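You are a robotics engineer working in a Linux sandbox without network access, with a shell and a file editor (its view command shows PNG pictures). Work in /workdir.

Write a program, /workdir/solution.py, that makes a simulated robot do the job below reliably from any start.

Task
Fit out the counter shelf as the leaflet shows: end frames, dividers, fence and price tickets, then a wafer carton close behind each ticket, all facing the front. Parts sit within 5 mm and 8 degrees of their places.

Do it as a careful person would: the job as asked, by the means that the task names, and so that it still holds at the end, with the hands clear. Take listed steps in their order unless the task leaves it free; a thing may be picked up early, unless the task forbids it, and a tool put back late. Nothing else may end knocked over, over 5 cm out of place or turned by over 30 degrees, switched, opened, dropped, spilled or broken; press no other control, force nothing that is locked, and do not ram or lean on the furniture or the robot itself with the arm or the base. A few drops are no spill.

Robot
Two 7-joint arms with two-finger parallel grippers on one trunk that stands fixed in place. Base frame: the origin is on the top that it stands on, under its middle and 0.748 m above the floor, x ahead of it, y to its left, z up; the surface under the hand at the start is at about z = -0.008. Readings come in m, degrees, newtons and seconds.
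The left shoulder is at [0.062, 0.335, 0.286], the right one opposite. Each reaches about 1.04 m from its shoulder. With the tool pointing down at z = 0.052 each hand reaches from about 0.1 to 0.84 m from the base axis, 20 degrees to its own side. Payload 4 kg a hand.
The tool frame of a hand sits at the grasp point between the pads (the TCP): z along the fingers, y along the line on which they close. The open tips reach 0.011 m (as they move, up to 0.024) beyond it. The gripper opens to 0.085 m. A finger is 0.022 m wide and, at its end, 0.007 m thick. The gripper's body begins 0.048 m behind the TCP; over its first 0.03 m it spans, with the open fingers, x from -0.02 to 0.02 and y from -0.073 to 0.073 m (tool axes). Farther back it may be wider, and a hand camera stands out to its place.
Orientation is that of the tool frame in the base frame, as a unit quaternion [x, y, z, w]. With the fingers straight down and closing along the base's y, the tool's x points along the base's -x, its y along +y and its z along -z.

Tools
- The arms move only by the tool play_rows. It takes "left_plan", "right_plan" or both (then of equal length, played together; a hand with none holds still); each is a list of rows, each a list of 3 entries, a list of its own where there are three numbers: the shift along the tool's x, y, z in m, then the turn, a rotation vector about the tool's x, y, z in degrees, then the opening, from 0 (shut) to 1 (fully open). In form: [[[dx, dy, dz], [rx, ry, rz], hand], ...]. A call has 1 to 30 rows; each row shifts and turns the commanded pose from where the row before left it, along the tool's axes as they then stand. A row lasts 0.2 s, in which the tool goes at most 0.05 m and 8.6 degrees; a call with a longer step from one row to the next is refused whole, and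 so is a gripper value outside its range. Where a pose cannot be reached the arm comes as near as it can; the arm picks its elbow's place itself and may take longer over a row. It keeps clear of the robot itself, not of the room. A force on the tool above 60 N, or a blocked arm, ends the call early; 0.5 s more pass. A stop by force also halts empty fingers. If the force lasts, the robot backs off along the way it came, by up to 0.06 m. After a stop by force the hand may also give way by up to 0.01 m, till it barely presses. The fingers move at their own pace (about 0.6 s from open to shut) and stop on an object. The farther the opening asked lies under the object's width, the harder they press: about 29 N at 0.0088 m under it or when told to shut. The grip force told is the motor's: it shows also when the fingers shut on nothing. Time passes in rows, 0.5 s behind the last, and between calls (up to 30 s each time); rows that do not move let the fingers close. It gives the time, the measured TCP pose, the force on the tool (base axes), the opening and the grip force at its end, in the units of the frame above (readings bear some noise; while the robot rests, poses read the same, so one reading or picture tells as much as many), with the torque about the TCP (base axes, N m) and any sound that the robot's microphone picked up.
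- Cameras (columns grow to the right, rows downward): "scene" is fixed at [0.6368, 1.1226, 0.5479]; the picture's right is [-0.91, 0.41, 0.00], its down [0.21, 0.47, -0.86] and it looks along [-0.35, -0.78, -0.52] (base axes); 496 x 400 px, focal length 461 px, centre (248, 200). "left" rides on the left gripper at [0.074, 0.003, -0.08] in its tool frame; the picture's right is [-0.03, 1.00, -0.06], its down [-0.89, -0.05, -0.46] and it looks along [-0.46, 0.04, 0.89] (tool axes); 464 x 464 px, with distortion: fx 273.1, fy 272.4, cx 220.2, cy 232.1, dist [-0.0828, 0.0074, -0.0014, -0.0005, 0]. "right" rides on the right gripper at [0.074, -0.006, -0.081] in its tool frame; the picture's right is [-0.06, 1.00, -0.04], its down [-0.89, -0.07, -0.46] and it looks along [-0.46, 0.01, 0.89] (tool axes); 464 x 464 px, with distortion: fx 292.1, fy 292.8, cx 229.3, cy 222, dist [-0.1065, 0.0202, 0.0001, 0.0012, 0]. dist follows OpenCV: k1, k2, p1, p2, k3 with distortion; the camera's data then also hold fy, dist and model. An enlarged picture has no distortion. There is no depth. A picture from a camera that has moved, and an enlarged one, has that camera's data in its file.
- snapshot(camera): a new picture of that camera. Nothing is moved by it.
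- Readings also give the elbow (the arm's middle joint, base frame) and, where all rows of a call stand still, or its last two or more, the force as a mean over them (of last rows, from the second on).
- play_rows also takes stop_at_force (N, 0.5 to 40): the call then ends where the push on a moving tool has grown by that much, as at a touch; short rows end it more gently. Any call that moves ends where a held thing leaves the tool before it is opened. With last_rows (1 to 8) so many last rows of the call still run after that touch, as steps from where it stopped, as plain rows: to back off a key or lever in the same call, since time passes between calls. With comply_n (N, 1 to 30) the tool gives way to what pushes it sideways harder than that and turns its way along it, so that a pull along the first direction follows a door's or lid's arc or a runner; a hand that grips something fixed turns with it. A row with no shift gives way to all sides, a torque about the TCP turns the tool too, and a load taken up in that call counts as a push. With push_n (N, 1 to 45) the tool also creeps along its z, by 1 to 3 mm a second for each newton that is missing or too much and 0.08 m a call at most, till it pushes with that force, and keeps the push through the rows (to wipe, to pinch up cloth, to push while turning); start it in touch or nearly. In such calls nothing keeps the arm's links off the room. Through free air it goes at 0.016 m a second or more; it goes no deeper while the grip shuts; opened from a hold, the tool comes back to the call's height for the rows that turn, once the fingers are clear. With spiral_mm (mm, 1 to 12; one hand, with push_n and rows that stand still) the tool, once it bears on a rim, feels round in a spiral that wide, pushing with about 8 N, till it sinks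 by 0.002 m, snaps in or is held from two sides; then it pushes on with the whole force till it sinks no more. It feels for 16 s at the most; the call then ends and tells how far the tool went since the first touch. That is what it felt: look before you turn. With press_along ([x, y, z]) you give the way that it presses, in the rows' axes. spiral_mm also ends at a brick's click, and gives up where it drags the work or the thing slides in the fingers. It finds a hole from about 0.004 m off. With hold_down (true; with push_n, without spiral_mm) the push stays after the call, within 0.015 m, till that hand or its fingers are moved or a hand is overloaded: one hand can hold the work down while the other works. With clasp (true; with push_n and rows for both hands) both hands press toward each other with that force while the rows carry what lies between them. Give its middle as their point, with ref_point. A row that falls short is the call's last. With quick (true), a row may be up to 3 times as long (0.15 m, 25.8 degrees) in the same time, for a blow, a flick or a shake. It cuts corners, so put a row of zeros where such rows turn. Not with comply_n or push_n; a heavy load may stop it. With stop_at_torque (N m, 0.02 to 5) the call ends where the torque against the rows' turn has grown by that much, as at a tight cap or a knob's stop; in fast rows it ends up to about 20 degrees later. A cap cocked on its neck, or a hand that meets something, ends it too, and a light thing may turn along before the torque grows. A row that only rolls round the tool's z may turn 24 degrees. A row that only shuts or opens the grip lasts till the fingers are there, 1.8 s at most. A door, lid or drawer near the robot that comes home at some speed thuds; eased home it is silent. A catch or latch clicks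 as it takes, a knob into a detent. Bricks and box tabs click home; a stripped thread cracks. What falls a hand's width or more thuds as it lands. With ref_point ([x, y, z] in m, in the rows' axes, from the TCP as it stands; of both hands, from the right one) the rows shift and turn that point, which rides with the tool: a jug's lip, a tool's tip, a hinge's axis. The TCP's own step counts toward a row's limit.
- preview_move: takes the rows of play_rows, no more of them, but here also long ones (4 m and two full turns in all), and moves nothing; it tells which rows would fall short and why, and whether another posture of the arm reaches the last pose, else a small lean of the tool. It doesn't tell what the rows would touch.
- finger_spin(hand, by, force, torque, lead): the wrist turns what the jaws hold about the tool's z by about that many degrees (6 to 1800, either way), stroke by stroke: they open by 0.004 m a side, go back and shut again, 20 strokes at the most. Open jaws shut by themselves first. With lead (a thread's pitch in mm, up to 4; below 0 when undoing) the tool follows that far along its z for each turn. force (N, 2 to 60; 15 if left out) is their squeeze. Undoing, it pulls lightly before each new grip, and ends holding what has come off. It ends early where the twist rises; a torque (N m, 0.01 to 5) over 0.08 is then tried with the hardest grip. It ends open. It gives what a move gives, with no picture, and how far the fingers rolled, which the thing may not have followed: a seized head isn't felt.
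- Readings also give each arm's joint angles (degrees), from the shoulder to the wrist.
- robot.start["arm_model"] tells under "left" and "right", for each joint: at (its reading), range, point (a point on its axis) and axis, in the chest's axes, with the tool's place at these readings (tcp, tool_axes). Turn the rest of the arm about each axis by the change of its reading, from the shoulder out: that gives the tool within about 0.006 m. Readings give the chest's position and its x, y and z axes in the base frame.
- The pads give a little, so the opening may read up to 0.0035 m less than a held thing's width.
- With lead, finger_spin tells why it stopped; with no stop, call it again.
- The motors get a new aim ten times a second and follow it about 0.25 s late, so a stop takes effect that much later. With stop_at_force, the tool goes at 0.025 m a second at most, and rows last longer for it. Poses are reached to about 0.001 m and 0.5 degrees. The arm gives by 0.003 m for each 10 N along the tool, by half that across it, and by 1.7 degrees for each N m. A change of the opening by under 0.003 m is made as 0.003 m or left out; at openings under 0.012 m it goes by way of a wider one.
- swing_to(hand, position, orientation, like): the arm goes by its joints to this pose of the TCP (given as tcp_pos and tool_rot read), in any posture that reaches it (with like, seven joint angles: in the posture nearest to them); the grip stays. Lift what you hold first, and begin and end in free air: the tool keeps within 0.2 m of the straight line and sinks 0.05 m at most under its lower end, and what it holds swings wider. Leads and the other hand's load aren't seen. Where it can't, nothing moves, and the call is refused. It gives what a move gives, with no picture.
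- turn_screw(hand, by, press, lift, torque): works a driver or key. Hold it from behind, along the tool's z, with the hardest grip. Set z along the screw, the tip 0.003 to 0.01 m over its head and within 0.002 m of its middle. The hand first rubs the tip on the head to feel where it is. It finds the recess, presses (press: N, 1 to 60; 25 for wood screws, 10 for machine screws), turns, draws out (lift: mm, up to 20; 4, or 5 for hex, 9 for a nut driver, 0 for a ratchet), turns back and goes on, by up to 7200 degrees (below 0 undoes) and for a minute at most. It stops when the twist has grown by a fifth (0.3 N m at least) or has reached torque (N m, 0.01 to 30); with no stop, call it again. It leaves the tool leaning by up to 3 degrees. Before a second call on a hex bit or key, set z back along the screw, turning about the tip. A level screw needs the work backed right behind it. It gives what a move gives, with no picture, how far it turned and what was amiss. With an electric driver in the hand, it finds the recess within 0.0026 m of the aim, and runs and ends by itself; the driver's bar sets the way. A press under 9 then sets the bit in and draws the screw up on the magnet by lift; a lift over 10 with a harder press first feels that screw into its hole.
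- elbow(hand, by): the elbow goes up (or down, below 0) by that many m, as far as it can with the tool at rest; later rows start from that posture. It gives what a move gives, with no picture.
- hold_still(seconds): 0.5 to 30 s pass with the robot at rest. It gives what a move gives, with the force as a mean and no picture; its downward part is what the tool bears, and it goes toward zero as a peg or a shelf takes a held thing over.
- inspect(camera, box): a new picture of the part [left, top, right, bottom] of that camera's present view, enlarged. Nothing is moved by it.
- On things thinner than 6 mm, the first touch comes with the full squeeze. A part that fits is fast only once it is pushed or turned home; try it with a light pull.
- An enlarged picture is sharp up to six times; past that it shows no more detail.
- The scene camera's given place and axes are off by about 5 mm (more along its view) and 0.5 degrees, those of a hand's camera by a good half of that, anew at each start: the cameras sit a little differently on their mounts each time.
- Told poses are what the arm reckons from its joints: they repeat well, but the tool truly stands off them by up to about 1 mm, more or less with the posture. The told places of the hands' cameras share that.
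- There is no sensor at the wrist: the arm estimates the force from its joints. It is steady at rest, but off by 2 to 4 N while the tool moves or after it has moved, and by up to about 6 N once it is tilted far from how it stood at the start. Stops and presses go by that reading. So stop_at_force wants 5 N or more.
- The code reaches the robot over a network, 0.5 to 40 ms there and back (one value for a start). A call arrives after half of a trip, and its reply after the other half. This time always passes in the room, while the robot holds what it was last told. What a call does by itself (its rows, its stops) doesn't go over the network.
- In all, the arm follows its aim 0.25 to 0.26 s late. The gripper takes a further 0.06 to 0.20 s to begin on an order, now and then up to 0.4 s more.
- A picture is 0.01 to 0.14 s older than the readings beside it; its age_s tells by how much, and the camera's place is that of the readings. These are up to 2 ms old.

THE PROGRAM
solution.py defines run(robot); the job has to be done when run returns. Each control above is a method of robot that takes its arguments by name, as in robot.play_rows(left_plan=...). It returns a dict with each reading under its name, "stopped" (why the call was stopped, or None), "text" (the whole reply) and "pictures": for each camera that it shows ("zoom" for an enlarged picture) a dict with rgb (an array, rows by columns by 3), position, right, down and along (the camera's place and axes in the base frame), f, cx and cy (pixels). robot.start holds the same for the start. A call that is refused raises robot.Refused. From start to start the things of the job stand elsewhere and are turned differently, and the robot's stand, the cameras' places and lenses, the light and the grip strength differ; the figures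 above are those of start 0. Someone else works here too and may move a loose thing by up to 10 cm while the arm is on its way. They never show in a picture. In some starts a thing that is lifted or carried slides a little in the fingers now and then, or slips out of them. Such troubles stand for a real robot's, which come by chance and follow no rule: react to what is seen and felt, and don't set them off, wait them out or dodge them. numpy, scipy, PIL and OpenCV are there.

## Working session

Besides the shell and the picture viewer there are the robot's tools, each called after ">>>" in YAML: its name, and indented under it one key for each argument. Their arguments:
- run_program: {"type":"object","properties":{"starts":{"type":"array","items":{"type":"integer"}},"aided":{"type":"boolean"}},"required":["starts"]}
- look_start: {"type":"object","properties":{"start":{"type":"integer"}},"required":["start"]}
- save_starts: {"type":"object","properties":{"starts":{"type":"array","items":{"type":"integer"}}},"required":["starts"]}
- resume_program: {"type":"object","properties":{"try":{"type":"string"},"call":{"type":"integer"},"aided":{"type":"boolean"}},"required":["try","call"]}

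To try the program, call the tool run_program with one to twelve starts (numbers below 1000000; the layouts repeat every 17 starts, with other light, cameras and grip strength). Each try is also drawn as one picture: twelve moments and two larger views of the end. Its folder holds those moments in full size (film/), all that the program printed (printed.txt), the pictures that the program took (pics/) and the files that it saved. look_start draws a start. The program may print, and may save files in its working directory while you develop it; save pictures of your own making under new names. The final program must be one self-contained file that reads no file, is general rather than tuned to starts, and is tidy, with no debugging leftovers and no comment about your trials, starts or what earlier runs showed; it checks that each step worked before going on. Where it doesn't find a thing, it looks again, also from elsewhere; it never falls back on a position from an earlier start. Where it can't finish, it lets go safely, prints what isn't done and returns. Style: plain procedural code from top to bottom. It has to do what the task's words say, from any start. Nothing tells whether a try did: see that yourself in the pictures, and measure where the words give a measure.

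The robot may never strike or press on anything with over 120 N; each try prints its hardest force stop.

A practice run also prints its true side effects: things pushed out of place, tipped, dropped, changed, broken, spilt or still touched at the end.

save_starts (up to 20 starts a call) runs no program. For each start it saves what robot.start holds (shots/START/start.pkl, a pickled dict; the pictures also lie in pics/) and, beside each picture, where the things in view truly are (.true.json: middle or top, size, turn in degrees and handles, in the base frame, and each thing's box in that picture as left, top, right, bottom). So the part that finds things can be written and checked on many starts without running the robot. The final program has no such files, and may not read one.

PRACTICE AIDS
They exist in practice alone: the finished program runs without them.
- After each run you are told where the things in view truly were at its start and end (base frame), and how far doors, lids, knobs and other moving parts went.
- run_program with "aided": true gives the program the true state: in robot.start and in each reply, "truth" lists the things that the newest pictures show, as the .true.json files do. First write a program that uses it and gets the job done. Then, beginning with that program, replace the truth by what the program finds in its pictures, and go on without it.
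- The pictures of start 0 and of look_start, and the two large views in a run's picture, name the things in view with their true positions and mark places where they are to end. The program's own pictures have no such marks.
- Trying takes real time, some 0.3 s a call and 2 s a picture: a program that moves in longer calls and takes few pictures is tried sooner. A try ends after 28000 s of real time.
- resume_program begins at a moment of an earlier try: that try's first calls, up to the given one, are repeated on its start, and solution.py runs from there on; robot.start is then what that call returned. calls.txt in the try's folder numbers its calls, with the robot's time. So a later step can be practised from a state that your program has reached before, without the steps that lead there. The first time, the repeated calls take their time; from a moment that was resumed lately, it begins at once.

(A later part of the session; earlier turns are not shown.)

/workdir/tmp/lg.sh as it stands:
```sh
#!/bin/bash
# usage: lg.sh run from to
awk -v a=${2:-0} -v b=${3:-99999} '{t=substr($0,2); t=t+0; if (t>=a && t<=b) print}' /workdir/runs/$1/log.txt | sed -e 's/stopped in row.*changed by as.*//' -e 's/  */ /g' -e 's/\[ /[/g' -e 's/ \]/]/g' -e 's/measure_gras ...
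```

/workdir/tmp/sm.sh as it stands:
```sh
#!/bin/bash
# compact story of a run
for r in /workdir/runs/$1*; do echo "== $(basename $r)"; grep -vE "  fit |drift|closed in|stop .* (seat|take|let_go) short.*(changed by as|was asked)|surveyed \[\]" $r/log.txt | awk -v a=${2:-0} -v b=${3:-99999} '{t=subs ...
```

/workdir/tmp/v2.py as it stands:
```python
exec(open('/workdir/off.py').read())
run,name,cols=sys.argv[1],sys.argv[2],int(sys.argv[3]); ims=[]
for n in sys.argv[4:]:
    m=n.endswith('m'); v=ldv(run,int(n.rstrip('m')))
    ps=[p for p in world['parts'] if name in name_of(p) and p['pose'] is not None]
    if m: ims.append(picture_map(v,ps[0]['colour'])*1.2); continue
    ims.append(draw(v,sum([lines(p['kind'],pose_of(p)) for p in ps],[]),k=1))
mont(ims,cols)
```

>>> run_program:
  starts: [100,101,102,103,104,105]
  aided: true

```text
start 100: the program ran to its end; ended at 862 s after 580 calls; force stops 0; side effects: none; picture: runs/024_start100/film.png
truly, at the start (base frame, m): counter shelf middle [0.314, 0.343, 0.074], turned -133.0 degrees; wire fence middle [0.61, 0.575, 0.03], turned -54.0 degrees; tall end frame middle [0.602, 0.416, 0.052], turned -144.0 degrees; tall end frame middle [0.567, 0.464, 0.052], turned -144.0 degrees; low wire divider middle [0.529, 0.515, 0.032], turned -144.0 degrees; low wire divider middle [0.493, 0.564, 0.032], turned -144.0 degrees; low wire divider middle [0.457, 0.613, 0.032], turned -144.0 degrees; red price ticket middle [0.011, 0.153, 0.026], turned 50.0 degrees; raspberry wafer carton middle [0.206, 0.11, 0.064], turned 50.0 degrees; yellow price ticket middle [0.046, 0.124, 0.026], turned 50.0 degrees; honey wafer carton middle [0.155, 0.152, 0.064], turned 50.0 degrees; green price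 ticket middle [0.105, 0.194, 0.026], turned -130.0 degrees; pandan wafer carton middle [0.148, 0.039, 0.064], turned 50.0 degrees; purple price ticket middle [0.07, 0.223, 0.026], turned -130.0 degrees; taro wafer carton middle [0.097, 0.081, 0.064], turned 50.0 degrees; counter shelf leaflet middle [0.551, 0.045, 0.129], turned -138.0 degrees
truly, at the end (base frame, m): counter shelf middle [0.314, 0.343, 0.074], turned -133.0 degrees; wire fence middle [0.611, 0.574, 0.03], turned -54.0 degrees; tall end frame middle [0.432, 0.444, 0.078], turned 137.0 degrees; tall end frame middle [0.281, 0.262, 0.029], turned 134.0 degrees; low wire divider middle [0.381, 0.388, 0.058], turned 137.0 degrees; low wire divider middle [0.274, 0.272, 0.058], turned 137.0 degrees; low wire divider middle [0.327, 0.331, 0.058], turned 137.0 degrees; red price ticket middle [0.011, 0.153, 0.026], turned 50.0 degrees; raspberry wafer carton middle [0.206, 0.11, 0.064], turned 50.0 degrees; yellow price ticket middle [0.046, 0.124, 0.026], turned 50.0 degrees; honey wafer carton middle [0.155, 0.152, 0.064], turned 50.0 degrees; green price ticket middle [0.105, 0.194, 0.026], turned -130.0 degrees; pandan wafer carton middle [0.148, 0.039, 0.064], turned 50.0 degrees; purple price ticket middle [0.07, 0.223, 0.026], turned -130.0 degrees; taro wafer carton middle [0.097, 0.081, 0.064], turned 50.0 degrees; counter shelf leaflet middle [0.551, 0.045, 0.129], turned -138.0 degrees
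The end frame: dropped.
The end frame slipped out of the fingers.
The end frame: the fingers did not get hold of it.
The end frame: the fingers did not get hold of it.
The end frame: it cannot be made out in the fingers.
The end frame: it cannot be made out in the fingers.
The end frame: it cannot be made out in the fingers.
The end frame: it cannot be made out in the fingers.
The end frame: it cannot be made out in the fingers.
The divider: dropped.
The divider slipped out of the fingers.
The divider: dropped.
The divider slipped out of the fingers.
Not done: end frame, purple ticket, green ticket, red ticket, yellow ticket, fence, red carton, yellow carton, green carton, purple carton.

start 101: the program ran to its end; ended at 753 s after 491 calls; force stops 0; side effects: none; picture: runs/024_start101/film.png
truly, at the start (base frame, m): counter shelf middle [0.296, 0.336, 0.077], turned -136.0 degrees; wire fence middle [0.596, 0.578, 0.033], turned -39.0 degrees; tall end frame middle [0.63, 0.421, 0.055], turned -129.0 degrees; tall end frame middle [0.582, 0.46, 0.055], turned -129.0 degrees; low wire divider middle [0.532, 0.501, 0.034], turned -129.0 degrees; low wire divider middle [0.484, 0.539, 0.034], turned -129.0 degrees; low wire divider middle [0.437, 0.578, 0.034], turned -129.0 degrees; red price ticket middle [0.061, 0.211, 0.028], turned 48.0 degrees; raspberry wafer carton middle [0.084, 0.068, 0.066], turned 49.0 degrees; yellow price ticket middle [0.096, 0.181, 0.028], turned -132.0 degrees; honey wafer carton middle [0.145, 0.137, 0.066], turned 47.0 degrees; pandan wafer carton middle [0.134, 0.024, 0.066], turned -132.0 degrees; purple price ticket middle [0.035, 0.112, 0.028], turned -132.0 degrees; taro wafer carton middle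 [0.195, 0.093, 0.066], turned 48.0 degrees; counter shelf leaflet middle [0.583, 0.092, 0.131], turned -132.0 degrees; drilled block middle [0.549, 0.52, 0.008], turned -129.0 degrees
truly, at the end (base frame, m): counter shelf middle [0.296, 0.336, 0.077], turned -136.0 degrees; wire fence middle [0.595, 0.579, 0.033], turned -39.0 degrees; tall end frame middle [0.425, 0.436, 0.081], turned -46.0 degrees; tall end frame middle [0.193, 0.209, 0.081], turned 134.0 degrees; low wire divider middle [0.308, 0.322, 0.061], turned 134.0 degrees; low wire divider middle [0.367, 0.38, 0.061], turned 134.0 degrees; low wire divider middle [0.322, 0.353, 0.043], turned 130.0 degrees; red price ticket middle [0.061, 0.211, 0.028], turned 48.0 degrees; raspberry wafer carton middle [0.084, 0.068, 0.066], turned 49.0 degrees; yellow price ticket middle [0.096, 0.181, 0.028], turned -132.0 degrees; honey wafer carton middle [0.145, 0.137, 0.066], turned 47.0 degrees; green price ticket middle [0.001, 0.143, 0.028], turned 48.0 degrees; pandan wafer carton middle [0.134, 0.024, 0.066], turned -132.0 degrees; purple price ticket middle [0.035, 0.112, 0.028], turned -132.0 degrees; taro wafer carton middle [0.195, 0.093, 0.066], turned 48.0 degrees; counter shelf leaflet middle [0.583, 0.092, 0.131], turned -132.0 degrees
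The end frame: dropped.
The end frame slipped out of the fingers.
The divider: dropped.
The divider slipped out of the fingers.
The divider: dropped.
The divider slipped out of the fingers.
The divider: the left hand has no clear way.
The divider: the left hand has no clear way.
The divider: the left hand has no clear way.
The divider: the left hand has no clear way.
The divider: the left hand has no clear way.
The divider: the left hand has no clear way.
The divider: the left hand has no clear way.
Not done: divider, purple ticket, green ticket, red ticket, yellow ticket, fence, red carton, yellow carton, green carton, purple carton.

start 102: the program ran to its end; ended at 902 s after 611 calls; force stops 0; side effects: none; picture: runs/024_start102/film.png
truly, at the start (base frame, m): counter shelf middle [0.319, 0.304, 0.066], turned -134.0 degrees; wire fence middle [0.542, 0.602, 0.024], turned -40.0 degrees; tall end frame middle [0.57, 0.453, 0.045], turned -130.0 degrees; tall end frame middle [0.526, 0.49, 0.045], turned -130.0 degrees; low wire divider middle [0.48, 0.53, 0.026], turned -130.0 degrees; low wire divider middle [0.435, 0.568, 0.026], turned -130.0 degrees; low wire divider middle [0.391, 0.605, 0.026], turned -130.0 degrees; raspberry wafer carton middle [0.073, 0.087, 0.056], turned 48.0 degrees; yellow price ticket middle [0.085, 0.194, 0.02], turned 48.0 degrees; honey wafer carton middle [0.119, 0.045, 0.056], turned 48.0 degrees; green price ticket middle [0.027, 0.129, 0.02], turned 48.0 degrees; pandan wafer carton middle [0.178, 0.109, 0.056], turned -132.0 degrees; purple price ticket middle [0.053, 0.223, 0.02], turned 48.0 degrees; taro wafer carton middle [0.131, 0.151, 0.056], turned -133.0 degrees; counter shelf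 leaflet middle [0.561, 0.068, 0.125], turned -147.0 degrees; drilled block middle [0.496, 0.548, 0.001], turned -130.0 degrees
truly, at the end (base frame, m): counter shelf middle [0.318, 0.304, 0.066], turned -135.0 degrees; wire fence middle [0.542, 0.602, 0.024], turned -40.0 degrees; tall end frame middle [0.223, 0.183, 0.07], turned 135.0 degrees; tall end frame middle [0.438, 0.401, 0.07], turned -45.0 degrees; low wire divider middle [0.383, 0.346, 0.051], turned -45.0 degrees; low wire divider middle [0.279, 0.239, 0.051], turned -45.0 degrees; low wire divider middle [0.33, 0.291, 0.051], turned 135.0 degrees; red price ticket middle [-0.005, 0.159, 0.02], turned 48.0 degrees; raspberry wafer carton middle [0.073, 0.087, 0.056], turned 48.0 degrees; yellow price ticket middle [0.085, 0.194, 0.02], turned 48.0 degrees; honey wafer carton middle [0.119, 0.045, 0.056], turned 48.0 degrees; green price ticket middle [0.027, 0.129, 0.02], turned 48.0 degrees; pandan wafer carton middle [0.178, 0.109, 0.056], turned -132.0 degrees; purple price ticket middle [0.053, 0.223, 0.02], turned 48.0 degrees; taro wafer carton middle [0.131, 0.151, 0.056], turned -133.0 degrees; counter shelf leaflet middle [0.561, 0.068, 0.125], turned -147.0 degrees
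The end frame: dropped.
The end frame slipped out of the fingers.
The divider: dropped.
The divider slipped out of the fingers.
The divider: the fingers did not get hold of it.
The divider: the fingers did not get hold of it.
The divider: dropped.
The divider slipped out of the fingers.
Not done: purple ticket, green ticket, red ticket, yellow ticket, fence, red carton, yellow carton, green carton, purple carton.

start 103: the program ran to its end; ended at 663 s after 474 calls; force stops 0; side effects: none; picture: runs/024_start103/film.png
truly, at the start (base frame, m): counter shelf middle [0.35, 0.327, 0.082], turned -131.0 degrees; wire fence middle [0.589, 0.628, 0.035], turned -36.0 degrees; tall end frame middle [0.632, 0.466, 0.058], turned -126.0 degrees; tall end frame middle [0.58, 0.504, 0.058], turned -126.0 degrees; low wire divider middle [0.526, 0.544, 0.037], turned -126.0 degrees; low wire divider middle [0.474, 0.582, 0.037], turned -126.0 degrees; low wire divider middle [0.423, 0.62, 0.037], turned -126.0 degrees; red price ticket middle [0.085, 0.228, 0.031], turned 50.0 degrees; raspberry wafer carton middle [0.165, 0.034, 0.071], turned -130.0 degrees; honey wafer carton middle [0.112, 0.079, 0.071], turned -130.0 degrees; pandan wafer carton middle [0.174, 0.152, 0.071], turned 50.0 degrees; taro wafer carton middle [0.227, 0.107, 0.071], turned 50.0 degrees; counter shelf leaflet middle [0.561, 0.061, 0.132], turned -139.0 degrees; drilled block middle [0.542, 0.565, 0.009], turned -126.0 degrees; delivery insert middle [0.131, 0.126, 0.01], turned -130.0 degrees
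truly, at the end (base frame, m): counter shelf middle [0.35, 0.327, 0.082], turned -131.0 degrees; wire fence middle [0.589, 0.628, 0.035], turned -36.0 degrees; tall end frame middle [0.252, 0.186, 0.086], turned 139.0 degrees; tall end frame middle [0.472, 0.436, 0.086], turned 139.0 degrees; low wire divider middle [0.419, 0.376, 0.065], turned -41.0 degrees; low wire divider middle [0.363, 0.313, 0.065], turned 139.0 degrees; low wire divider middle [0.309, 0.251, 0.065], turned 139.0 degrees; red price ticket middle [0.085, 0.228, 0.031], turned 50.0 degrees; raspberry wafer carton middle [0.165, 0.034, 0.071], turned -130.0 degrees; yellow price ticket middle [0.059, 0.124, 0.031], turned 50.0 degrees; honey wafer carton middle [0.112, 0.079, 0.071], turned -130.0 degrees; pandan wafer carton middle [0.174, 0.152, 0.071], turned 50.0 degrees; purple price ticket middle [0.022, 0.155, 0.031], turned 50.0 degrees; taro wafer carton middle [0.227, 0.107, 0.071], turned 50.0 degrees; counter shelf leaflet middle [0.561, 0.061, 0.132], turned -140.0 degrees
The end frame: dropped.
The end frame slipped out of the fingers.
The divider: dropped.
The divider slipped out of the fingers.
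The divider: dropped.
The divider slipped out of the fingers.
Not done: purple ticket, green ticket, red ticket, yellow ticket, fence, red carton, yellow carton, green carton, purple carton.

start 104: the program ran to its end; ended at 855 s after 578 calls; force stops 0; side effects: none; picture: runs/024_start104/film.png
truly, at the start (base frame, m): counter shelf middle [0.389, 0.354, 0.069], turned -136.0 degrees; wire fence middle [0.575, 0.656, 0.028], turned -29.0 degrees; tall end frame middle [0.63, 0.518, 0.048], turned -119.0 degrees; tall end frame middle [0.581, 0.545, 0.048], turned -119.0 degrees; low wire divider middle [0.528, 0.574, 0.03], turned -119.0 degrees; low wire divider middle [0.479, 0.602, 0.03], turned -119.0 degrees; low wire divider middle [0.429, 0.629, 0.03], turned -119.0 degrees; red price ticket middle [0.077, 0.147, 0.024], turned -132.0 degrees; raspberry wafer carton middle [0.122, 0.105, 0.059], turned -132.0 degrees; yellow price ticket middle [0.134, 0.209, 0.024], turned 48.0 degrees; honey wafer carton middle [0.167, 0.064, 0.059], turned 48.0 degrees; green price ticket middle [0.102, 0.238, 0.024], turned 48.0 degrees; pandan wafer carton middle [0.225, 0.127, 0.059], turned -132.0 degrees; taro wafer carton middle [0.179, 0.168, 0.059], turned 48.0 degrees; counter shelf leaflet middle [0.581, 0.077, 0.129], turned -118.0 degrees; drilled block middle [0.541, 0.595, 0.005], turned -119.0 degrees
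truly, at the end (base frame, m): counter shelf middle [0.389, 0.354, 0.069], turned -135.0 degrees; wire fence middle [0.573, 0.656, 0.028], turned -29.0 degrees; tall end frame middle [0.509, 0.448, 0.073], turned 135.0 degrees; tall end frame middle [0.294, 0.236, 0.073], turned 135.0 degrees; low wire divider middle [0.455, 0.395, 0.054], turned 135.0 degrees; low wire divider middle [0.401, 0.342, 0.054], turned -45.0 degrees; low wire divider middle [0.349, 0.291, 0.054], turned 135.0 degrees; red price ticket middle [0.077, 0.147, 0.024], turned -132.0 degrees; raspberry wafer carton middle [0.122, 0.105, 0.059], turned -132.0 degrees; yellow price ticket middle [0.134, 0.209, 0.024], turned 48.0 degrees; honey wafer carton middle [0.167, 0.064, 0.059], turned 48.0 degrees; green price ticket middle [0.102, 0.238, 0.024], turned 48.0 degrees; pandan wafer carton middle [0.225, 0.127, 0.059], turned -132.0 degrees; purple price ticket middle [0.045, 0.175, 0.024], turned -132.0 degrees; taro wafer carton middle [0.179, 0.168, 0.059], turned 48.0 degrees; counter shelf leaflet middle [0.581, 0.077, 0.129], turned -118.0 degrees
The end frame: dropped.
The end frame slipped out of the fingers.
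The end frame: the right hand did not arrive (stopped in row 14 (right hand): the held thing left the tool; the commanded pose is now the measured one).
The end frame slipped out of the fingers.
The divider: dropped.
The divider slipped out of the fingers.
The divider: dropped.
The divider slipped out of the fingers.
Not done: purple ticket, green ticket, red ticket, yellow ticket, fence, red carton, yellow carton, green carton, purple carton.

start 105: the program ran to its end; ended at 680 s after 474 calls; force stops 0; side effects: none; picture: runs/024_start105/film.png
truly, at the start (base frame, m): counter shelf middle [0.342, 0.341, 0.07], turned -122.0 degrees; wire fence middle [0.581, 0.63, 0.026], turned -25.0 degrees; tall end frame middle [0.651, 0.489, 0.048], turned -115.0 degrees; tall end frame middle [0.596, 0.514, 0.048], turned -115.0 degrees; low wire divider middle [0.538, 0.54, 0.028], turned -115.0 degrees; low wire divider middle [0.483, 0.565, 0.028], turned -115.0 degrees; low wire divider middle [0.429, 0.591, 0.028], turned -115.0 degrees; raspberry wafer carton middle [0.167, 0.046, 0.059], turned 47.0 degrees; yellow price ticket middle [0.132, 0.201, 0.022], turned 47.0 degrees; honey wafer carton middle [0.228, 0.113, 0.059], turned 47.0 degrees; green price ticket middle [0.071, 0.135, 0.022], turned -133.0 degrees; pandan wafer carton middle [0.18, 0.157, 0.059], turned -133.0 degrees; purple price ticket middle [0.099, 0.232, 0.022], turned -133.0 degrees; taro wafer carton middle [0.119, 0.091, 0.059], turned 47.0 degrees; drilled block middle [0.55, 0.563, 0.002], turned -115.0 degrees; counter shelf leaflet middle [0.61, 0.113, 0.125], turned -119.0 degrees
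truly, at the end (base frame, m): counter shelf middle [0.342, 0.341, 0.07], turned -122.0 degrees; wire fence middle [0.58, 0.634, 0.026], turned -25.0 degrees; tall end frame middle [0.273, 0.195, 0.074], turned 148.0 degrees; tall end frame middle [0.442, 0.467, 0.074], turned 148.0 degrees; low wire divider middle [0.4, 0.399, 0.054], turned 148.0 degrees; low wire divider middle [0.316, 0.264, 0.054], turned -32.0 degrees; low wire divider middle [0.357, 0.33, 0.054], turned 148.0 degrees; red price ticket middle [0.038, 0.166, 0.022], turned 47.0 degrees; raspberry wafer carton middle [0.167, 0.046, 0.059], turned 47.0 degrees; yellow price ticket middle [0.132, 0.201, 0.022], turned 47.0 degrees; honey wafer carton middle [0.228, 0.113, 0.059], turned 47.0 degrees; green price ticket middle [0.071, 0.135, 0.022], turned -133.0 degrees; pandan wafer carton middle [0.18, 0.157, 0.059], turned -133.0 degrees; purple price ticket middle [0.099, 0.232, 0.022], turned -133.0 degrees; taro wafer carton middle [0.119, 0.091, 0.059], turned 47.0 degrees
The end frame: dropped.
The end frame slipped out of the fingers.
The divider: dropped.
The divider slipped out of the fingers.
The divider: dropped.
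The divider slipped out of the fingers.
Not done: purple ticket, green ticket, red ticket, yellow ticket, fence, red carton, yellow carton, green carton, purple carton.
```

```bash
cd /workdir; tmp/sm.sh 024 130
```

```text
== 024_start100
(L 37 -0 3 d0.028 w0.0041);159v26 set_down E L [-158 51 30];178v34 take E ;(L 37 10 5 d0.028 w0.0041);197v35 set_down E L [158 51 30];202v35 INJECT drop at row 12 of 22 [92 65 172];203v35 !dropped.;203v35 !SLIP;203v35 search_for E ;229v41 examine E ;257v44 take E ;277v45 !the fingers did not get hold of it.;277v45 examine E ;295v48 take E ;316v49 !the fingers did not get hold of it.;316v49 examine E ;339v52 take E ;(R 3 -45 17 d0.028 w0.0041);358v53 set_down E R [158 51 30];377v55 !it cannot be made out in the fingers.;377v55 set_down E R [158 51 30];399v57 !it cannot be made out in the fingers.;399v57 set_down E R [158 51 30];422v59 !it cannot be made out in the fingers.;422v59 set_down E R [79 51 30];445v61 !it cannot be made out in the fingers.;445v61 set_down E R [-0 51 30];465v63 !it cannot be made out in the fingers.;465v63 lay_aside E R;474v63 stop R lay_aside the force on the tool changed by as mu;479v63 take D ;(L 36 0 2 d0.028 w0.0041);505v64 set_down D L [-79 51 30];526v72 take D ;(L 37 0 2 d0.028 w0.0041);550v73 set_down D L [-0 51 30];553v73 INJECT drop at row 6 of 20 [-162 -1 152];555v73 !dropped.;555v73 !SLIP;555v73 search_for D ;598v79 examine D ;620v82 take D ;(L 41 27 -21 d0.0 w0.0382);637v83 hand_over D L [-183 44 189];655v86 take D L;(R 180 -1 -46 d0.028 w0.0041);673v87 set_down D R [-0 51 30];699v95 take D ;(L 36 -11 2 d0.028 w0.0041);724v96 set_down D L [79 51 30];727v96 INJECT drop at row 2 of 23 [-285 15 192];728v96 !dropped.;728v96 !SLIP;728v96 search_for D ;758v102 examine D ;781v105 take D ;(L 36 0 -0 d0.0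 w0.0382);794v106 hand_over D L [-176 35 188];811v109 take D L;(R 0 -0 45 d0.028 w0.0041);827v110 set_down D R [79 51 30];862v118 PRINT Not done: E, purpleT, green ticket, red ticket, yellow ticket, fence, redC, ;862v118 END;
== 024_start101
138v25 take E ;(L 51 -0 3 d0.028 w0.0041);175v26 set_down E L [-159 51 31];179v26 INJECT drop at row 9 of 24 [-217 113 192];180v26 !dropped.;180v26 !SLIP;180v26 search_for E ;206v32 examine E ;233v35 take E ;(L 18 -12 1 d0.0 w0.0035);246v36 hand_over E L [-192 31 173];265v39 take E L;(R -15 0 44 d0.028 w0.0041);282v40 set_down E R [159 51 31];307v48 take E ;(L -46 10 -2 d0.028 w0.0041);326v49 set_down E L [-159 51 31];351v57 take E ;(L 51 10 4 d0.028 w0.0041);370v58 set_down E L [159 51 31];391v66 take D ;(L 51 -0 -2 d0.028 w0.0041);413v67 set_down D L [-79 51 31];434v75 take D ;(L 51 0 -1 d0.028 w0.0041);452v76 set_down D L [0 51 31];457v76 INJECT drop at row 16 of 22 [1 50 107];459v76 !dropped.;459v76 !SLIP;459v76 search_for D ;484v82 examine D ;506v85 take D ;(R 138 2 -31 d0.0 w0.0228);524v86 hand_over D R [-30 61 188];547v89 take D R;(L 149 11 48 d0.028 w0.0041);571v90 set_down D L [0 51 31];603v98 take D ;(L 51 10 -2 d0.028 w0.0041);628v99 set_down D L [79 51 31];632v99 INJECT drop at row 12 of 22 [28 33 173];633v99 !dropped.;633v99 !SLIP;633v99 search_for D ;677v105 examine D ;715v108 take D ;(L 132 -13 1 d0.0 w0.0035);728v109 hand_over D L [-72 44 188];728v109 !the L hand has no clear way.;728v109 hand_over D L [-72 44 188];728v109 !the L hand has no clear way.;728v109 hand_over D L [-72 44 188];728v109 !the L hand has no clear way.;728v109 hand_over D L [-72 44 188];728v109 !the L hand has no clear way.;728v109 hand_over D L [-72 44 188];728v109 !the L hand has no clear way.;728v109 hand_over D L [-72 44 188];728v109 !the L hand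 has no clear way.;728v109 hand_over D L [-72 44 188];728v109 !the L hand has no clear way.;728v109 lay_aside D L;745v109 stop L lay_aside the force on the tool changed by as muc;752v109 PRINT Not done: D, purpleT, green ticket, red ticket, yellow ticket, fence, redC, ;752v109 END;
== 024_start102
130v25 take E ;(L 49 -0 3 d0.028 w0.0038);166v26 set_down E L [-150 48 29];169v26 INJECT drop at row 12 of 22 [-234 47 172];170v26 !dropped.;170v26 !SLIP;170v26 search_for E ;198v32 examine E ;222v35 take E ;(L 46 -0 -0 d0.0 w0.0033);235v36 hand_over E L [-190 33 175];257v39 take E L;(R 165 -1 -35 d0.028 w0.0038);274v40 set_down E R [75 48 29];300v48 take E ;(L -45 0 0 d0.028 w0.0038);324v49 set_down E L [-150 48 29];349v57 take E ;(L 50 -0 3 d0.028 w0.0038);377v58 set_down E L [150 48 29];398v66 take D ;(L 49 -0 -2 d0.028 w0.0038);419v67 set_down D L [-75 48 29];425v67 INJECT drop at row 16 of 22 [-74 48 100];426v67 !dropped.;426v67 !SLIP;426v67 search_for D ;457v73 examine D ;485v76 take D ;505v77 !the fingers did not get hold of it.;505v77 examine D ;525v80 take D ;543v81 !the fingers did not get hold of it.;543v81 examine D ;564v84 take D ;(L 6 12 2 d0.0 w0.0038);583v85 hand_over D L [-70 45 189];605v88 take D L;(R 150 -0 -47 d0.028 w0.0038);622v89 set_down D R [75 48 29];645v97 take D ;(L -45 0 -0 d0.028 w0.0038);668v98 set_down D L [-75 48 29];687v106 take D ;(L 50 -0 -1 d0.028 w0.0038);706v107 set_down D L [0 48 29];726v115 take D ;(L 49 -0 -3 d0.028 w0.0038);745v116 set_down D L [75 48 29];748v116 INJECT drop at row 7 of 22 [-105 -22 153];749v116 !dropped.;749v116 !SLIP;749v116 search_for D ;782v122 examine D ;814v125 take D ;(L 147 3 10 d0.0 w0.0038);829v126 hand_over D L [-174 46 184];850v129 take D L;(R 150 1 -32 d0.028 w0.0038);867v130 set_down D R [75 48 29];902v138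 PRINT Not done: purpleT, green ticket, red ticket, yellow ticket, fence, redC, yel;902v138 END;
== 024_start103
(L 54 -0 3 d0.028 w0.0043);160v26 set_down E L [-167 53 32];181v34 take E ;(L 54 0 2 d0.028 w0.0043);205v35 set_down E L [167 53 32];208v35 INJECT drop at row 6 of 25 [-162 124 194];210v35 !dropped.;210v35 !SLIP;210v35 search_for E ;233v41 examine E ;258v44 take E ;(L 42 0 -0 d0.0 w0.0666);278v45 hand_over E L [-88 42 172];296v48 take E L;(R 165 10 -45 d0.028 w0.0043);313v49 set_down E R [167 53 32];335v57 take D ;(L 54 -0 -3 d0.028 w0.0043);355v58 set_down D L [-83 53 32];358v58 INJECT drop at row 5 of 21 [-214 33 173];359v58 !dropped.;359v58 !SLIP;359v58 search_for D ;383v64 examine D ;400v67 take D ;(L 107 0 -0 d0.0 w0.0402);414v68 hand_over D L [-178 35 187];434v71 take D L;447v72 stop R take the held thing L the tool;(R 0 0 43 d0.028 w0.0043);449v72 set_down D R [83 53 32];475v80 take D ;(L -42 -0 0 d0.028 w0.0043);499v81 set_down D L [-83 53 32];519v89 take D ;(L 54 -11 -2 d0.028 w0.0043);542v90 set_down D L [0 53 32];562v98 take D ;(L 53 0 -2 d0.028 w0.0043);587v99 set_down D L [83 53 32];592v99 INJECT drop at row 17 of 22 [83 53 80];593v99 !dropped.;593v99 !SLIP;593v99 search_for D ;629v105 examine D ;663v108 PRINT Not done: purpleT, green ticket, red ticket, yellow ticket, fence, redC, yel;663v108 END;
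== 024_start104
(L 61 -0 2 d0.028 w0.0038);160v26 set_down E L [-148 47 28];181v34 take E ;(L 61 -0 4 d0.028 w0.0038);205v35 set_down E L [148 47 28];210v35 INJECT drop at row 15 of 24 [119 47 172];212v35 !dropped.;212v35 !SLIP;212v35 search_for E ;258v41 examine E ;288v44 take E ;(R 132 0 0 d0.0 w0.0456);308v45 hand_over E R [93 59 176];315v45 stop R travel the held thing L the tool;315v45 !the R hand did not arrive (the held thing L the tool;315v45 !SLIP;315v45 search_for E ;341v51 examine E ;370v54 take E ;(L -22 -17 -39 d0.0 w0.0032);385v55 hand_over E L [31 20 186];406v58 take E L;(R -0 0 61 d0.028 w0.0038);420v59 set_down E R [148 47 28];447v67 take D ;(L 61 -0 -3 d0.028 w0.0038);472v68 set_down D L [-74 47 28];493v76 take D ;(L 61 -0 -4 d0.028 w0.0038);512v77 set_down D L [0 47 28];515v77 INJECT drop at row 6 of 24 [-157 -40 154];516v77 !dropped.;516v77 !SLIP;516v77 search_for D ;543v83 examine D ;559v86 take D ;(L 150 -0 0 d0.0 w0.0357);577v87 hand_over D L [-68 39 189];595v90 take D L;609v91 stop R take the held thing L the tool;(R -15 1 44 d0.028 w0.0038);612v91 set_down D R [74 47 28];638v99 take D ;(L -46 0 -1 d0.028 w0.0038);662v100 set_down D L [0 47 28];681v108 take D ;(L 61 0 -3 d0.028 w0.0038);700v109 set_down D L [74 47 28];702v109 INJECT drop at row 4 of 22 [-140 -90 113];703v109 !dropped.;703v109 !SLIP;703v109 search_for D ;736v115 examine D ;755v118 take D ;(L -135 0 34 d0.0 w0.0212);775v119 hand_over D L [-68 39 189];801v122 take D L;(R -15 0 44 d0.028 w0.0038);818v123 set_down D R [74 47 28];854v131 PRINT Not done: purpleT, green ticket, red ticket, yellow ticket, fence, redC, yel;854v131 END;
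== 024_start105
(L 65 -0 2 d0.028 w0.0040);154v26 set_down E L [-156 50 30];160v26 INJECT drop at row 19 of 22 [-157 50 74];162v26 !dropped.;162v26 !SLIP;162v26 search_for E ;187v32 examine E ;206v35 take E ;(L 65 -0 4 d0.028 w0.0040);220v36 set_down E L [156 50 30];242v44 take D ;(L 66 -0 -2 d0.028 w0.0040);264v45 set_down D L [-78 50 30];284v53 take D ;(L 65 -0 -2 d0.028 w0.0040);303v54 set_down D L [0 50 30];305v54 INJECT drop at row 3 of 22 [-217 -16 152];306v54 !dropped.;306v54 !SLIP;306v54 search_for D ;329v60 examine D ;354v63 take D ;(L 73 -0 0 d0.0 w0.0225);367v64 hand_over D L [-179 38 188];385v67 take D L;(R -0 0 44 d0.028 w0.0040);400v68 set_down D R [78 50 30];425v76 take D ;(L -32 -0 1 d0.028 w0.0040);447v77 set_down D L [0 50 30];467v85 take D ;(L 65 -0 -1 d0.028 w0.0040);490v86 set_down D L [78 50 30];494v86 INJECT drop at row 11 of 23 [-20 44 173];496v86 !dropped.;496v86 !SLIP;496v86 search_for D ;540v92 examine D ;567v95 take D ;(R 33 -0 -0 d0.0 w0.0034);586v96 hand_over D R [79 62 188];618v99 take D R;(L 2 2 -42 d0.028 w0.0040);645v100 set_down D L [78 50 30];679v108 PRINT Not done: purpleT, green ticket, red ticket, yellow ticket, fence, redC, yel;679v108 END;
```

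```bash
cd /workdir; tmp/lg.sh 024_start100 229 400 | grep -E "fit|stop"; python3 tmp/v2.py 024_start100 "end frame" 4 42 43 45 49 51 53 54 55
```

```text
[229.6 v41] fit fs:search_for m 0.27 s 0.87 [-1.3 0.9 -1.1] [2.8 -0.1 0.3] TRUE [30.3 111. -5.3] yaw 126 tilt 90/3
[229.6 v41] fit fs:search_for m 0.14 s 0.89 [0. 3.1 0.] [-3. 0. -0.5] TRUE [28.9 -48.5 -3.4] yaw 127 tilt 90/3
[229.6 v41] fit fs:search_for m 0.19 s 0.93 [-1.4 2.3 -0.2] [-3. -0.1 -0.1] TRUE [29.9 31. 0.9] yaw 126 tilt 90/3
[257.2 v44] fit examine m 1.00 s 0.89 [2. 0.6 -0.2] [0.2 0. -0.] TRUE [-1.2 -0.7 -1.4] yaw 0 tilt 90/90
[257.2 v44] fit fl:examine m 0.38 s 0.90 [-0.3 -13.5 -0.6] [0.6 0. -0.] TRUE [-1.1 13.2 -0.9] yaw 75 tilt 90/90
[269.0 v45] fit take m 0.99 s 0.86 [-0.9 0.7 0.6] [-0. -0. -0.] TRUE [-0.3 -1.4 -2.] yaw 0 tilt 90/90
[272.4 v45] stop left take short [0.2 -3. -2.] F [2.2, 0.6, -0.8] 
[295.4 v48] fit examine m 0.99 s 0.88 [-0.9 1.5 -0.1] [-2.2 -0.6 0.2] TRUE [-0.9 -0.2 -0.5] yaw 0 tilt 90/90
[295.4 v48] fit fl:examine m 0.51 s 0.92 [-3.3 -14.8 -0.9] [0.9 0. -0.] TRUE [2.4 14.9 0.1] yaw 1 tilt 90/90
[308.3 v49] fit take m 1.00 s 0.91 [-1. 0.8 -0.4] [-0. -0. -0.] TRUE [0.1 -1. -0.1] yaw 0 tilt 90/90
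[339.4 v52] fit examine m 1.00 s 0.86 [-0.7 4.4 1.6] [-6. -2.1 0.2] TRUE [-1.5 -0.6 -1.4] yaw 0 tilt 90/90
[339.4 v52] fit fl:examine m 0.40 s 0.83 [-2.9 14.2 0.8] [-0. 0. -0.] TRUE [1.2 -14.3 -2.3] yaw 21 tilt 90/90
[351.5 v53] fit take m 0.92 s 0.96 [-3.3 0.1 -0.6] [-0.4 0.1 0.4] TRUE [1.8 -0.7 -0.8] yaw 0 tilt 90/90
[370.2 v54] fit mg m 0.36 s 0.62 [-14.6 -0.2 5.3] [-0.2 0.2 0.1] TRUE [55. -0.4 1.4] yaw 0 tilt 57/1
[377.5 v55] fit mg m 0.37 s 0.53 [-18.3 -0.2 15.6] [-0.5 32. 0.2] TRUE [54.7 -0.5 23.4] yaw 0 tilt 57/32
[393.1 v56] fit mg m 0.39 s 0.60 [-13.5 -0.3 6.6] [-0.2 0.1 -0.] TRUE [54.2 -0.1 -0.1] yaw 0 tilt 58/0
[399.8 v57] fit mg m 0.27 s 0.83 [-13.7 -0.4 -16.4] [-0.3 0.8 0.4] TRUE [54. -0.4 23.7] yaw 0 tilt 58/1
```

View /workdir/tmp/a.png

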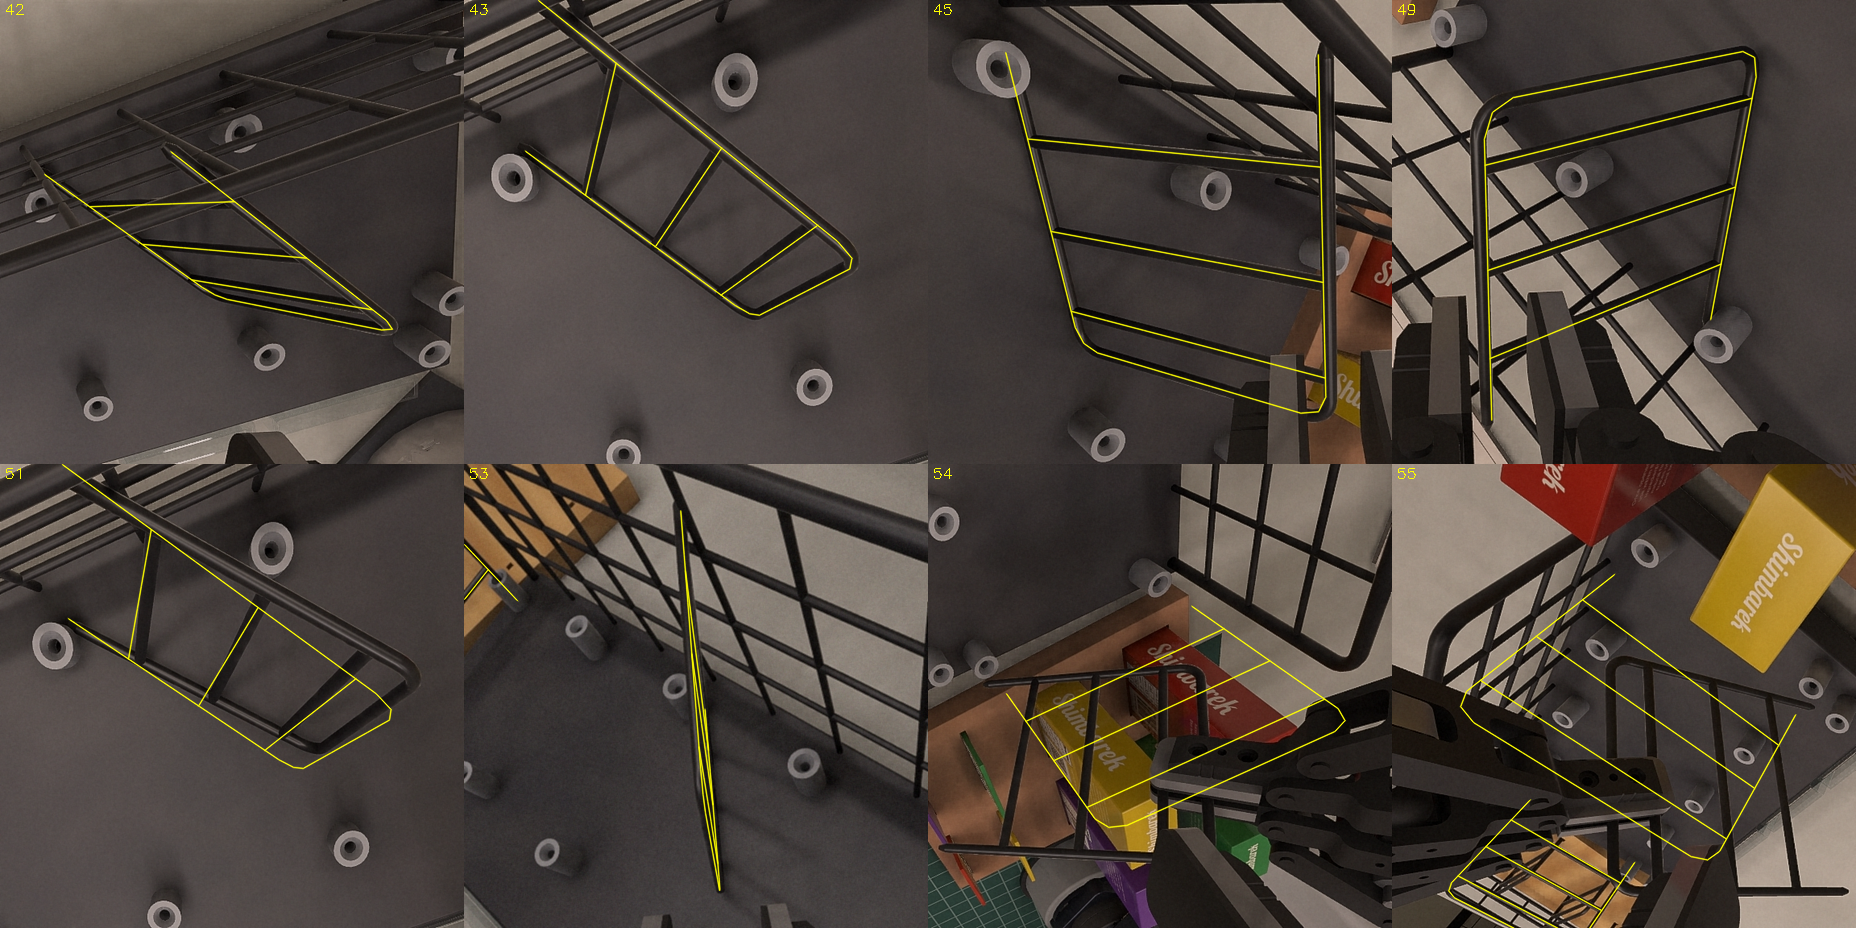

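```bash
cd /workdir; cat > tmp/mv.sh <<'E'
#!/bin/bash
awk -v a=$2 -v b=$3 '{t=substr($0,2)+0; if (t>=a && t<=b) print}' /workdir/runs/$1/moves.txt | sed -e 's/\[\[.*\], \[/[/' -e 's/miss.*model [^w]*w/w/' -e 's/stopped in row//' -e 's/None \[\]//' -e 's/, / /g' -e 's/(left hand)//; s/(right hand)//' | cut -c1-130
E
chmod +x tmp/mv.sh; tmp/mv.sh 024_start100 269 278; tmp/mv.sh 024_start100 308 317; tmp/mv.sh 024_start100 351 366; echo; tmp/mv.sh 024_start102 495 506;  tmp/mv.sh 024_start102 535 544; echo; tmp/mv.sh 024_start104 300 316; python3 tmp/v2.py 024_start101 "divider" 4 106 107 108 109; cp tmp/a.png tmp/b.png; python3 tmp/v2.py 024_start102 "divider" 2 77 81; cp tmp/a.png tmp/c.png;  python3 tmp/v2.py 024_start104 "end frame" 2 43 45; python3 -c "
import cv2,numpy as np
a,b,c=[cv2.imread('/workdir/tmp/%s.png'%k) for k in 'abc']; cv2.imwrite('/workdir/tmp/a.png',cv2.resize(np.vstack([b,np.hstack([c,a])]),None,fx=.8,fy=.8,interpolation=cv2.INTER_AREA))"
```

```text
[272.4 v45] l [[0.303 0.274 0.138 -6.024 0.111 -41.963]] w 0.0117 0.0 F [2.2 0.6 -0.8]  12 : the force on the tool changed by as m
[273.1 v45] l [[0.303 0.276 0.139 -5.91 -0.053 -41.875]] w 0.0117 0.2 F [2.9 1.5 -0.5] 
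[274.4 v45] l [0.303 0.276 0.14 -5.962 -0.189 -41.763]] w 0.0 10.2 F [2.6 3.7 11.2] 
[276.0 v45] l [0.303 0.277 0.144 -5.957 0.162 -42.139]] w 0.012 0.2 F [1.8 0.0 -2.4] 
[277.5 v45] l [[0.305 0.291 0.159 -6.012 0.018 -42.133]] w 0.012 0.0 F [2.0 -0.1 -2.7] 
[311.3 v49] l [[0.304 0.272 0.138 176.218 -0.049 42.194]] w 0.0127 0.5 F [2.5 3.1 0.9] 
[312.4 v49] l [0.304 0.272 0.138 176.078 0.29 42.339]] w 0.0081 13.3 F [1.8 0.6 7.3] 
[314.4 v49] l [0.304 0.272 0.141 176.742 0.159 42.45]] w 0.012 0.0 F [1.7 -0.2 -1.7] 
[316.1 v49] l [[0.305 0.285 0.158 177.115 0.14 42.599]] w 0.012 0.1 F [0.4 -0.6 -2.1] 
[355.5 v53] r [[0.264 0.268 0.076 2.913 -45.097 17.214]] w 0.0244 0.0 F [2.4 -0.3 -1.8] 
[356.8 v53] r [0.265 0.268 0.076 2.95 -45.169 17.227]] w 0.0039 16.0 F [2.6 -0.5 -1.4] 
[358.8 v53] r [[0.265 0.268 0.104 2.825 -45.045 17.28]] w 0.0039 16.3 F [0.8 -0.8 -4.9] 
[365.6 v53] r [0.217 0.215 0.17 -42.677 45.0 -0.0]] w 0.0039 16.2 F [-0.2 2.8 0.1] 

[497.4 v76] r [0.322 0.335 0.105 88.276 -2.234 -17.663]] w 0.0119 0.1 F [0.5 -0.9 0.5] 
[501.5 v77] r [[0.336 0.336 0.06 88.279 -2.233 -17.664]] w 0.0125 0.0 F [0.5 -1.4 1.6] 
[502.8 v77] r [0.336 0.337 0.06 88.246 -2.322 -17.625]] w 0.0 24.8 F [0.5 -1.3 1.6] 
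[503.9 v77] r [0.336 0.337 0.06 88.246 -2.322 -17.625]] w 0.0119 0.0 F [0.6 -1.3 1.6] 
[505.4 v77] r [[0.329 0.336 0.079 88.246 -2.322 -17.625]] w 0.0119 0.0 F [1.3 -1.2 -0.7] 
[535.6 v80] r [0.327 0.35 0.104 88.794 -2.999 -18.373]] w 0.0119 0.1 F [-0.5 -1.2 -0.3] 
[539.8 v81] r [[0.341 0.352 0.06 89.374 -2.817 -18.401]] w 0.0119 0.1 F [-1.0 -1.0 2.2] 
[540.9 v81] r [0.341 0.352 0.059 89.283 -2.908 -18.387]] w 0.0 22.8 F [-0.3 -2.0 2.3] 
[542.0 v81] r [0.341 0.353 0.061 89.255 -3.077 -18.386]] w 0.0119 0.2 F [0.2 -1.9 -0.8] 
[543.7 v81] r [[0.334 0.352 0.078 89.255 -3.077 -18.386]] w 0.0119 0.0 F [-0.2 -2.0 -1.2] 

[300.2 v44] r [0.272 0.245 0.089 131.833 -0.0 0.0]] w 0.0541 0.0 F [-0.3 -0.3 -1.1] 
[304.6 v45] r [[0.273 0.245 0.04 131.815 -0.0 0.0]] w 0.0544 0.1 F [0.2 0.6 -0.1]  12 : the force on the tool changed by as much a
[305.3 v45] r [[0.272 0.245 0.046 131.691 -0.036 -0.361]] w 0.0544 0.1 F [-0.7 -0.9 0.1] 
[306.9 v45] r [0.271 0.245 0.045 131.691 0.011 -0.256]] w 0.0451 40.1 F [0.0 -1.4 2.7] 
[308.8 v45] r [[0.272 0.245 0.075 131.691 -0.011 0.256]] w 0.0451 39.9 F [0.1 0.3 -1.9] 
[311.9] SWING left [-5.6 -1.2 53.8 101.2 0.9 79.4 9.2] [-5.6 -1.2 53.8 101.2 0.9 79.4 9.2] None
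[315.1 v45] r [0.372 0.294 0.239 -30.0 -0.0 45.0]] w 0.0371 0.0 F [-1.1 -0.7 -0.9]  14 : the held thing left the tool; the command
```

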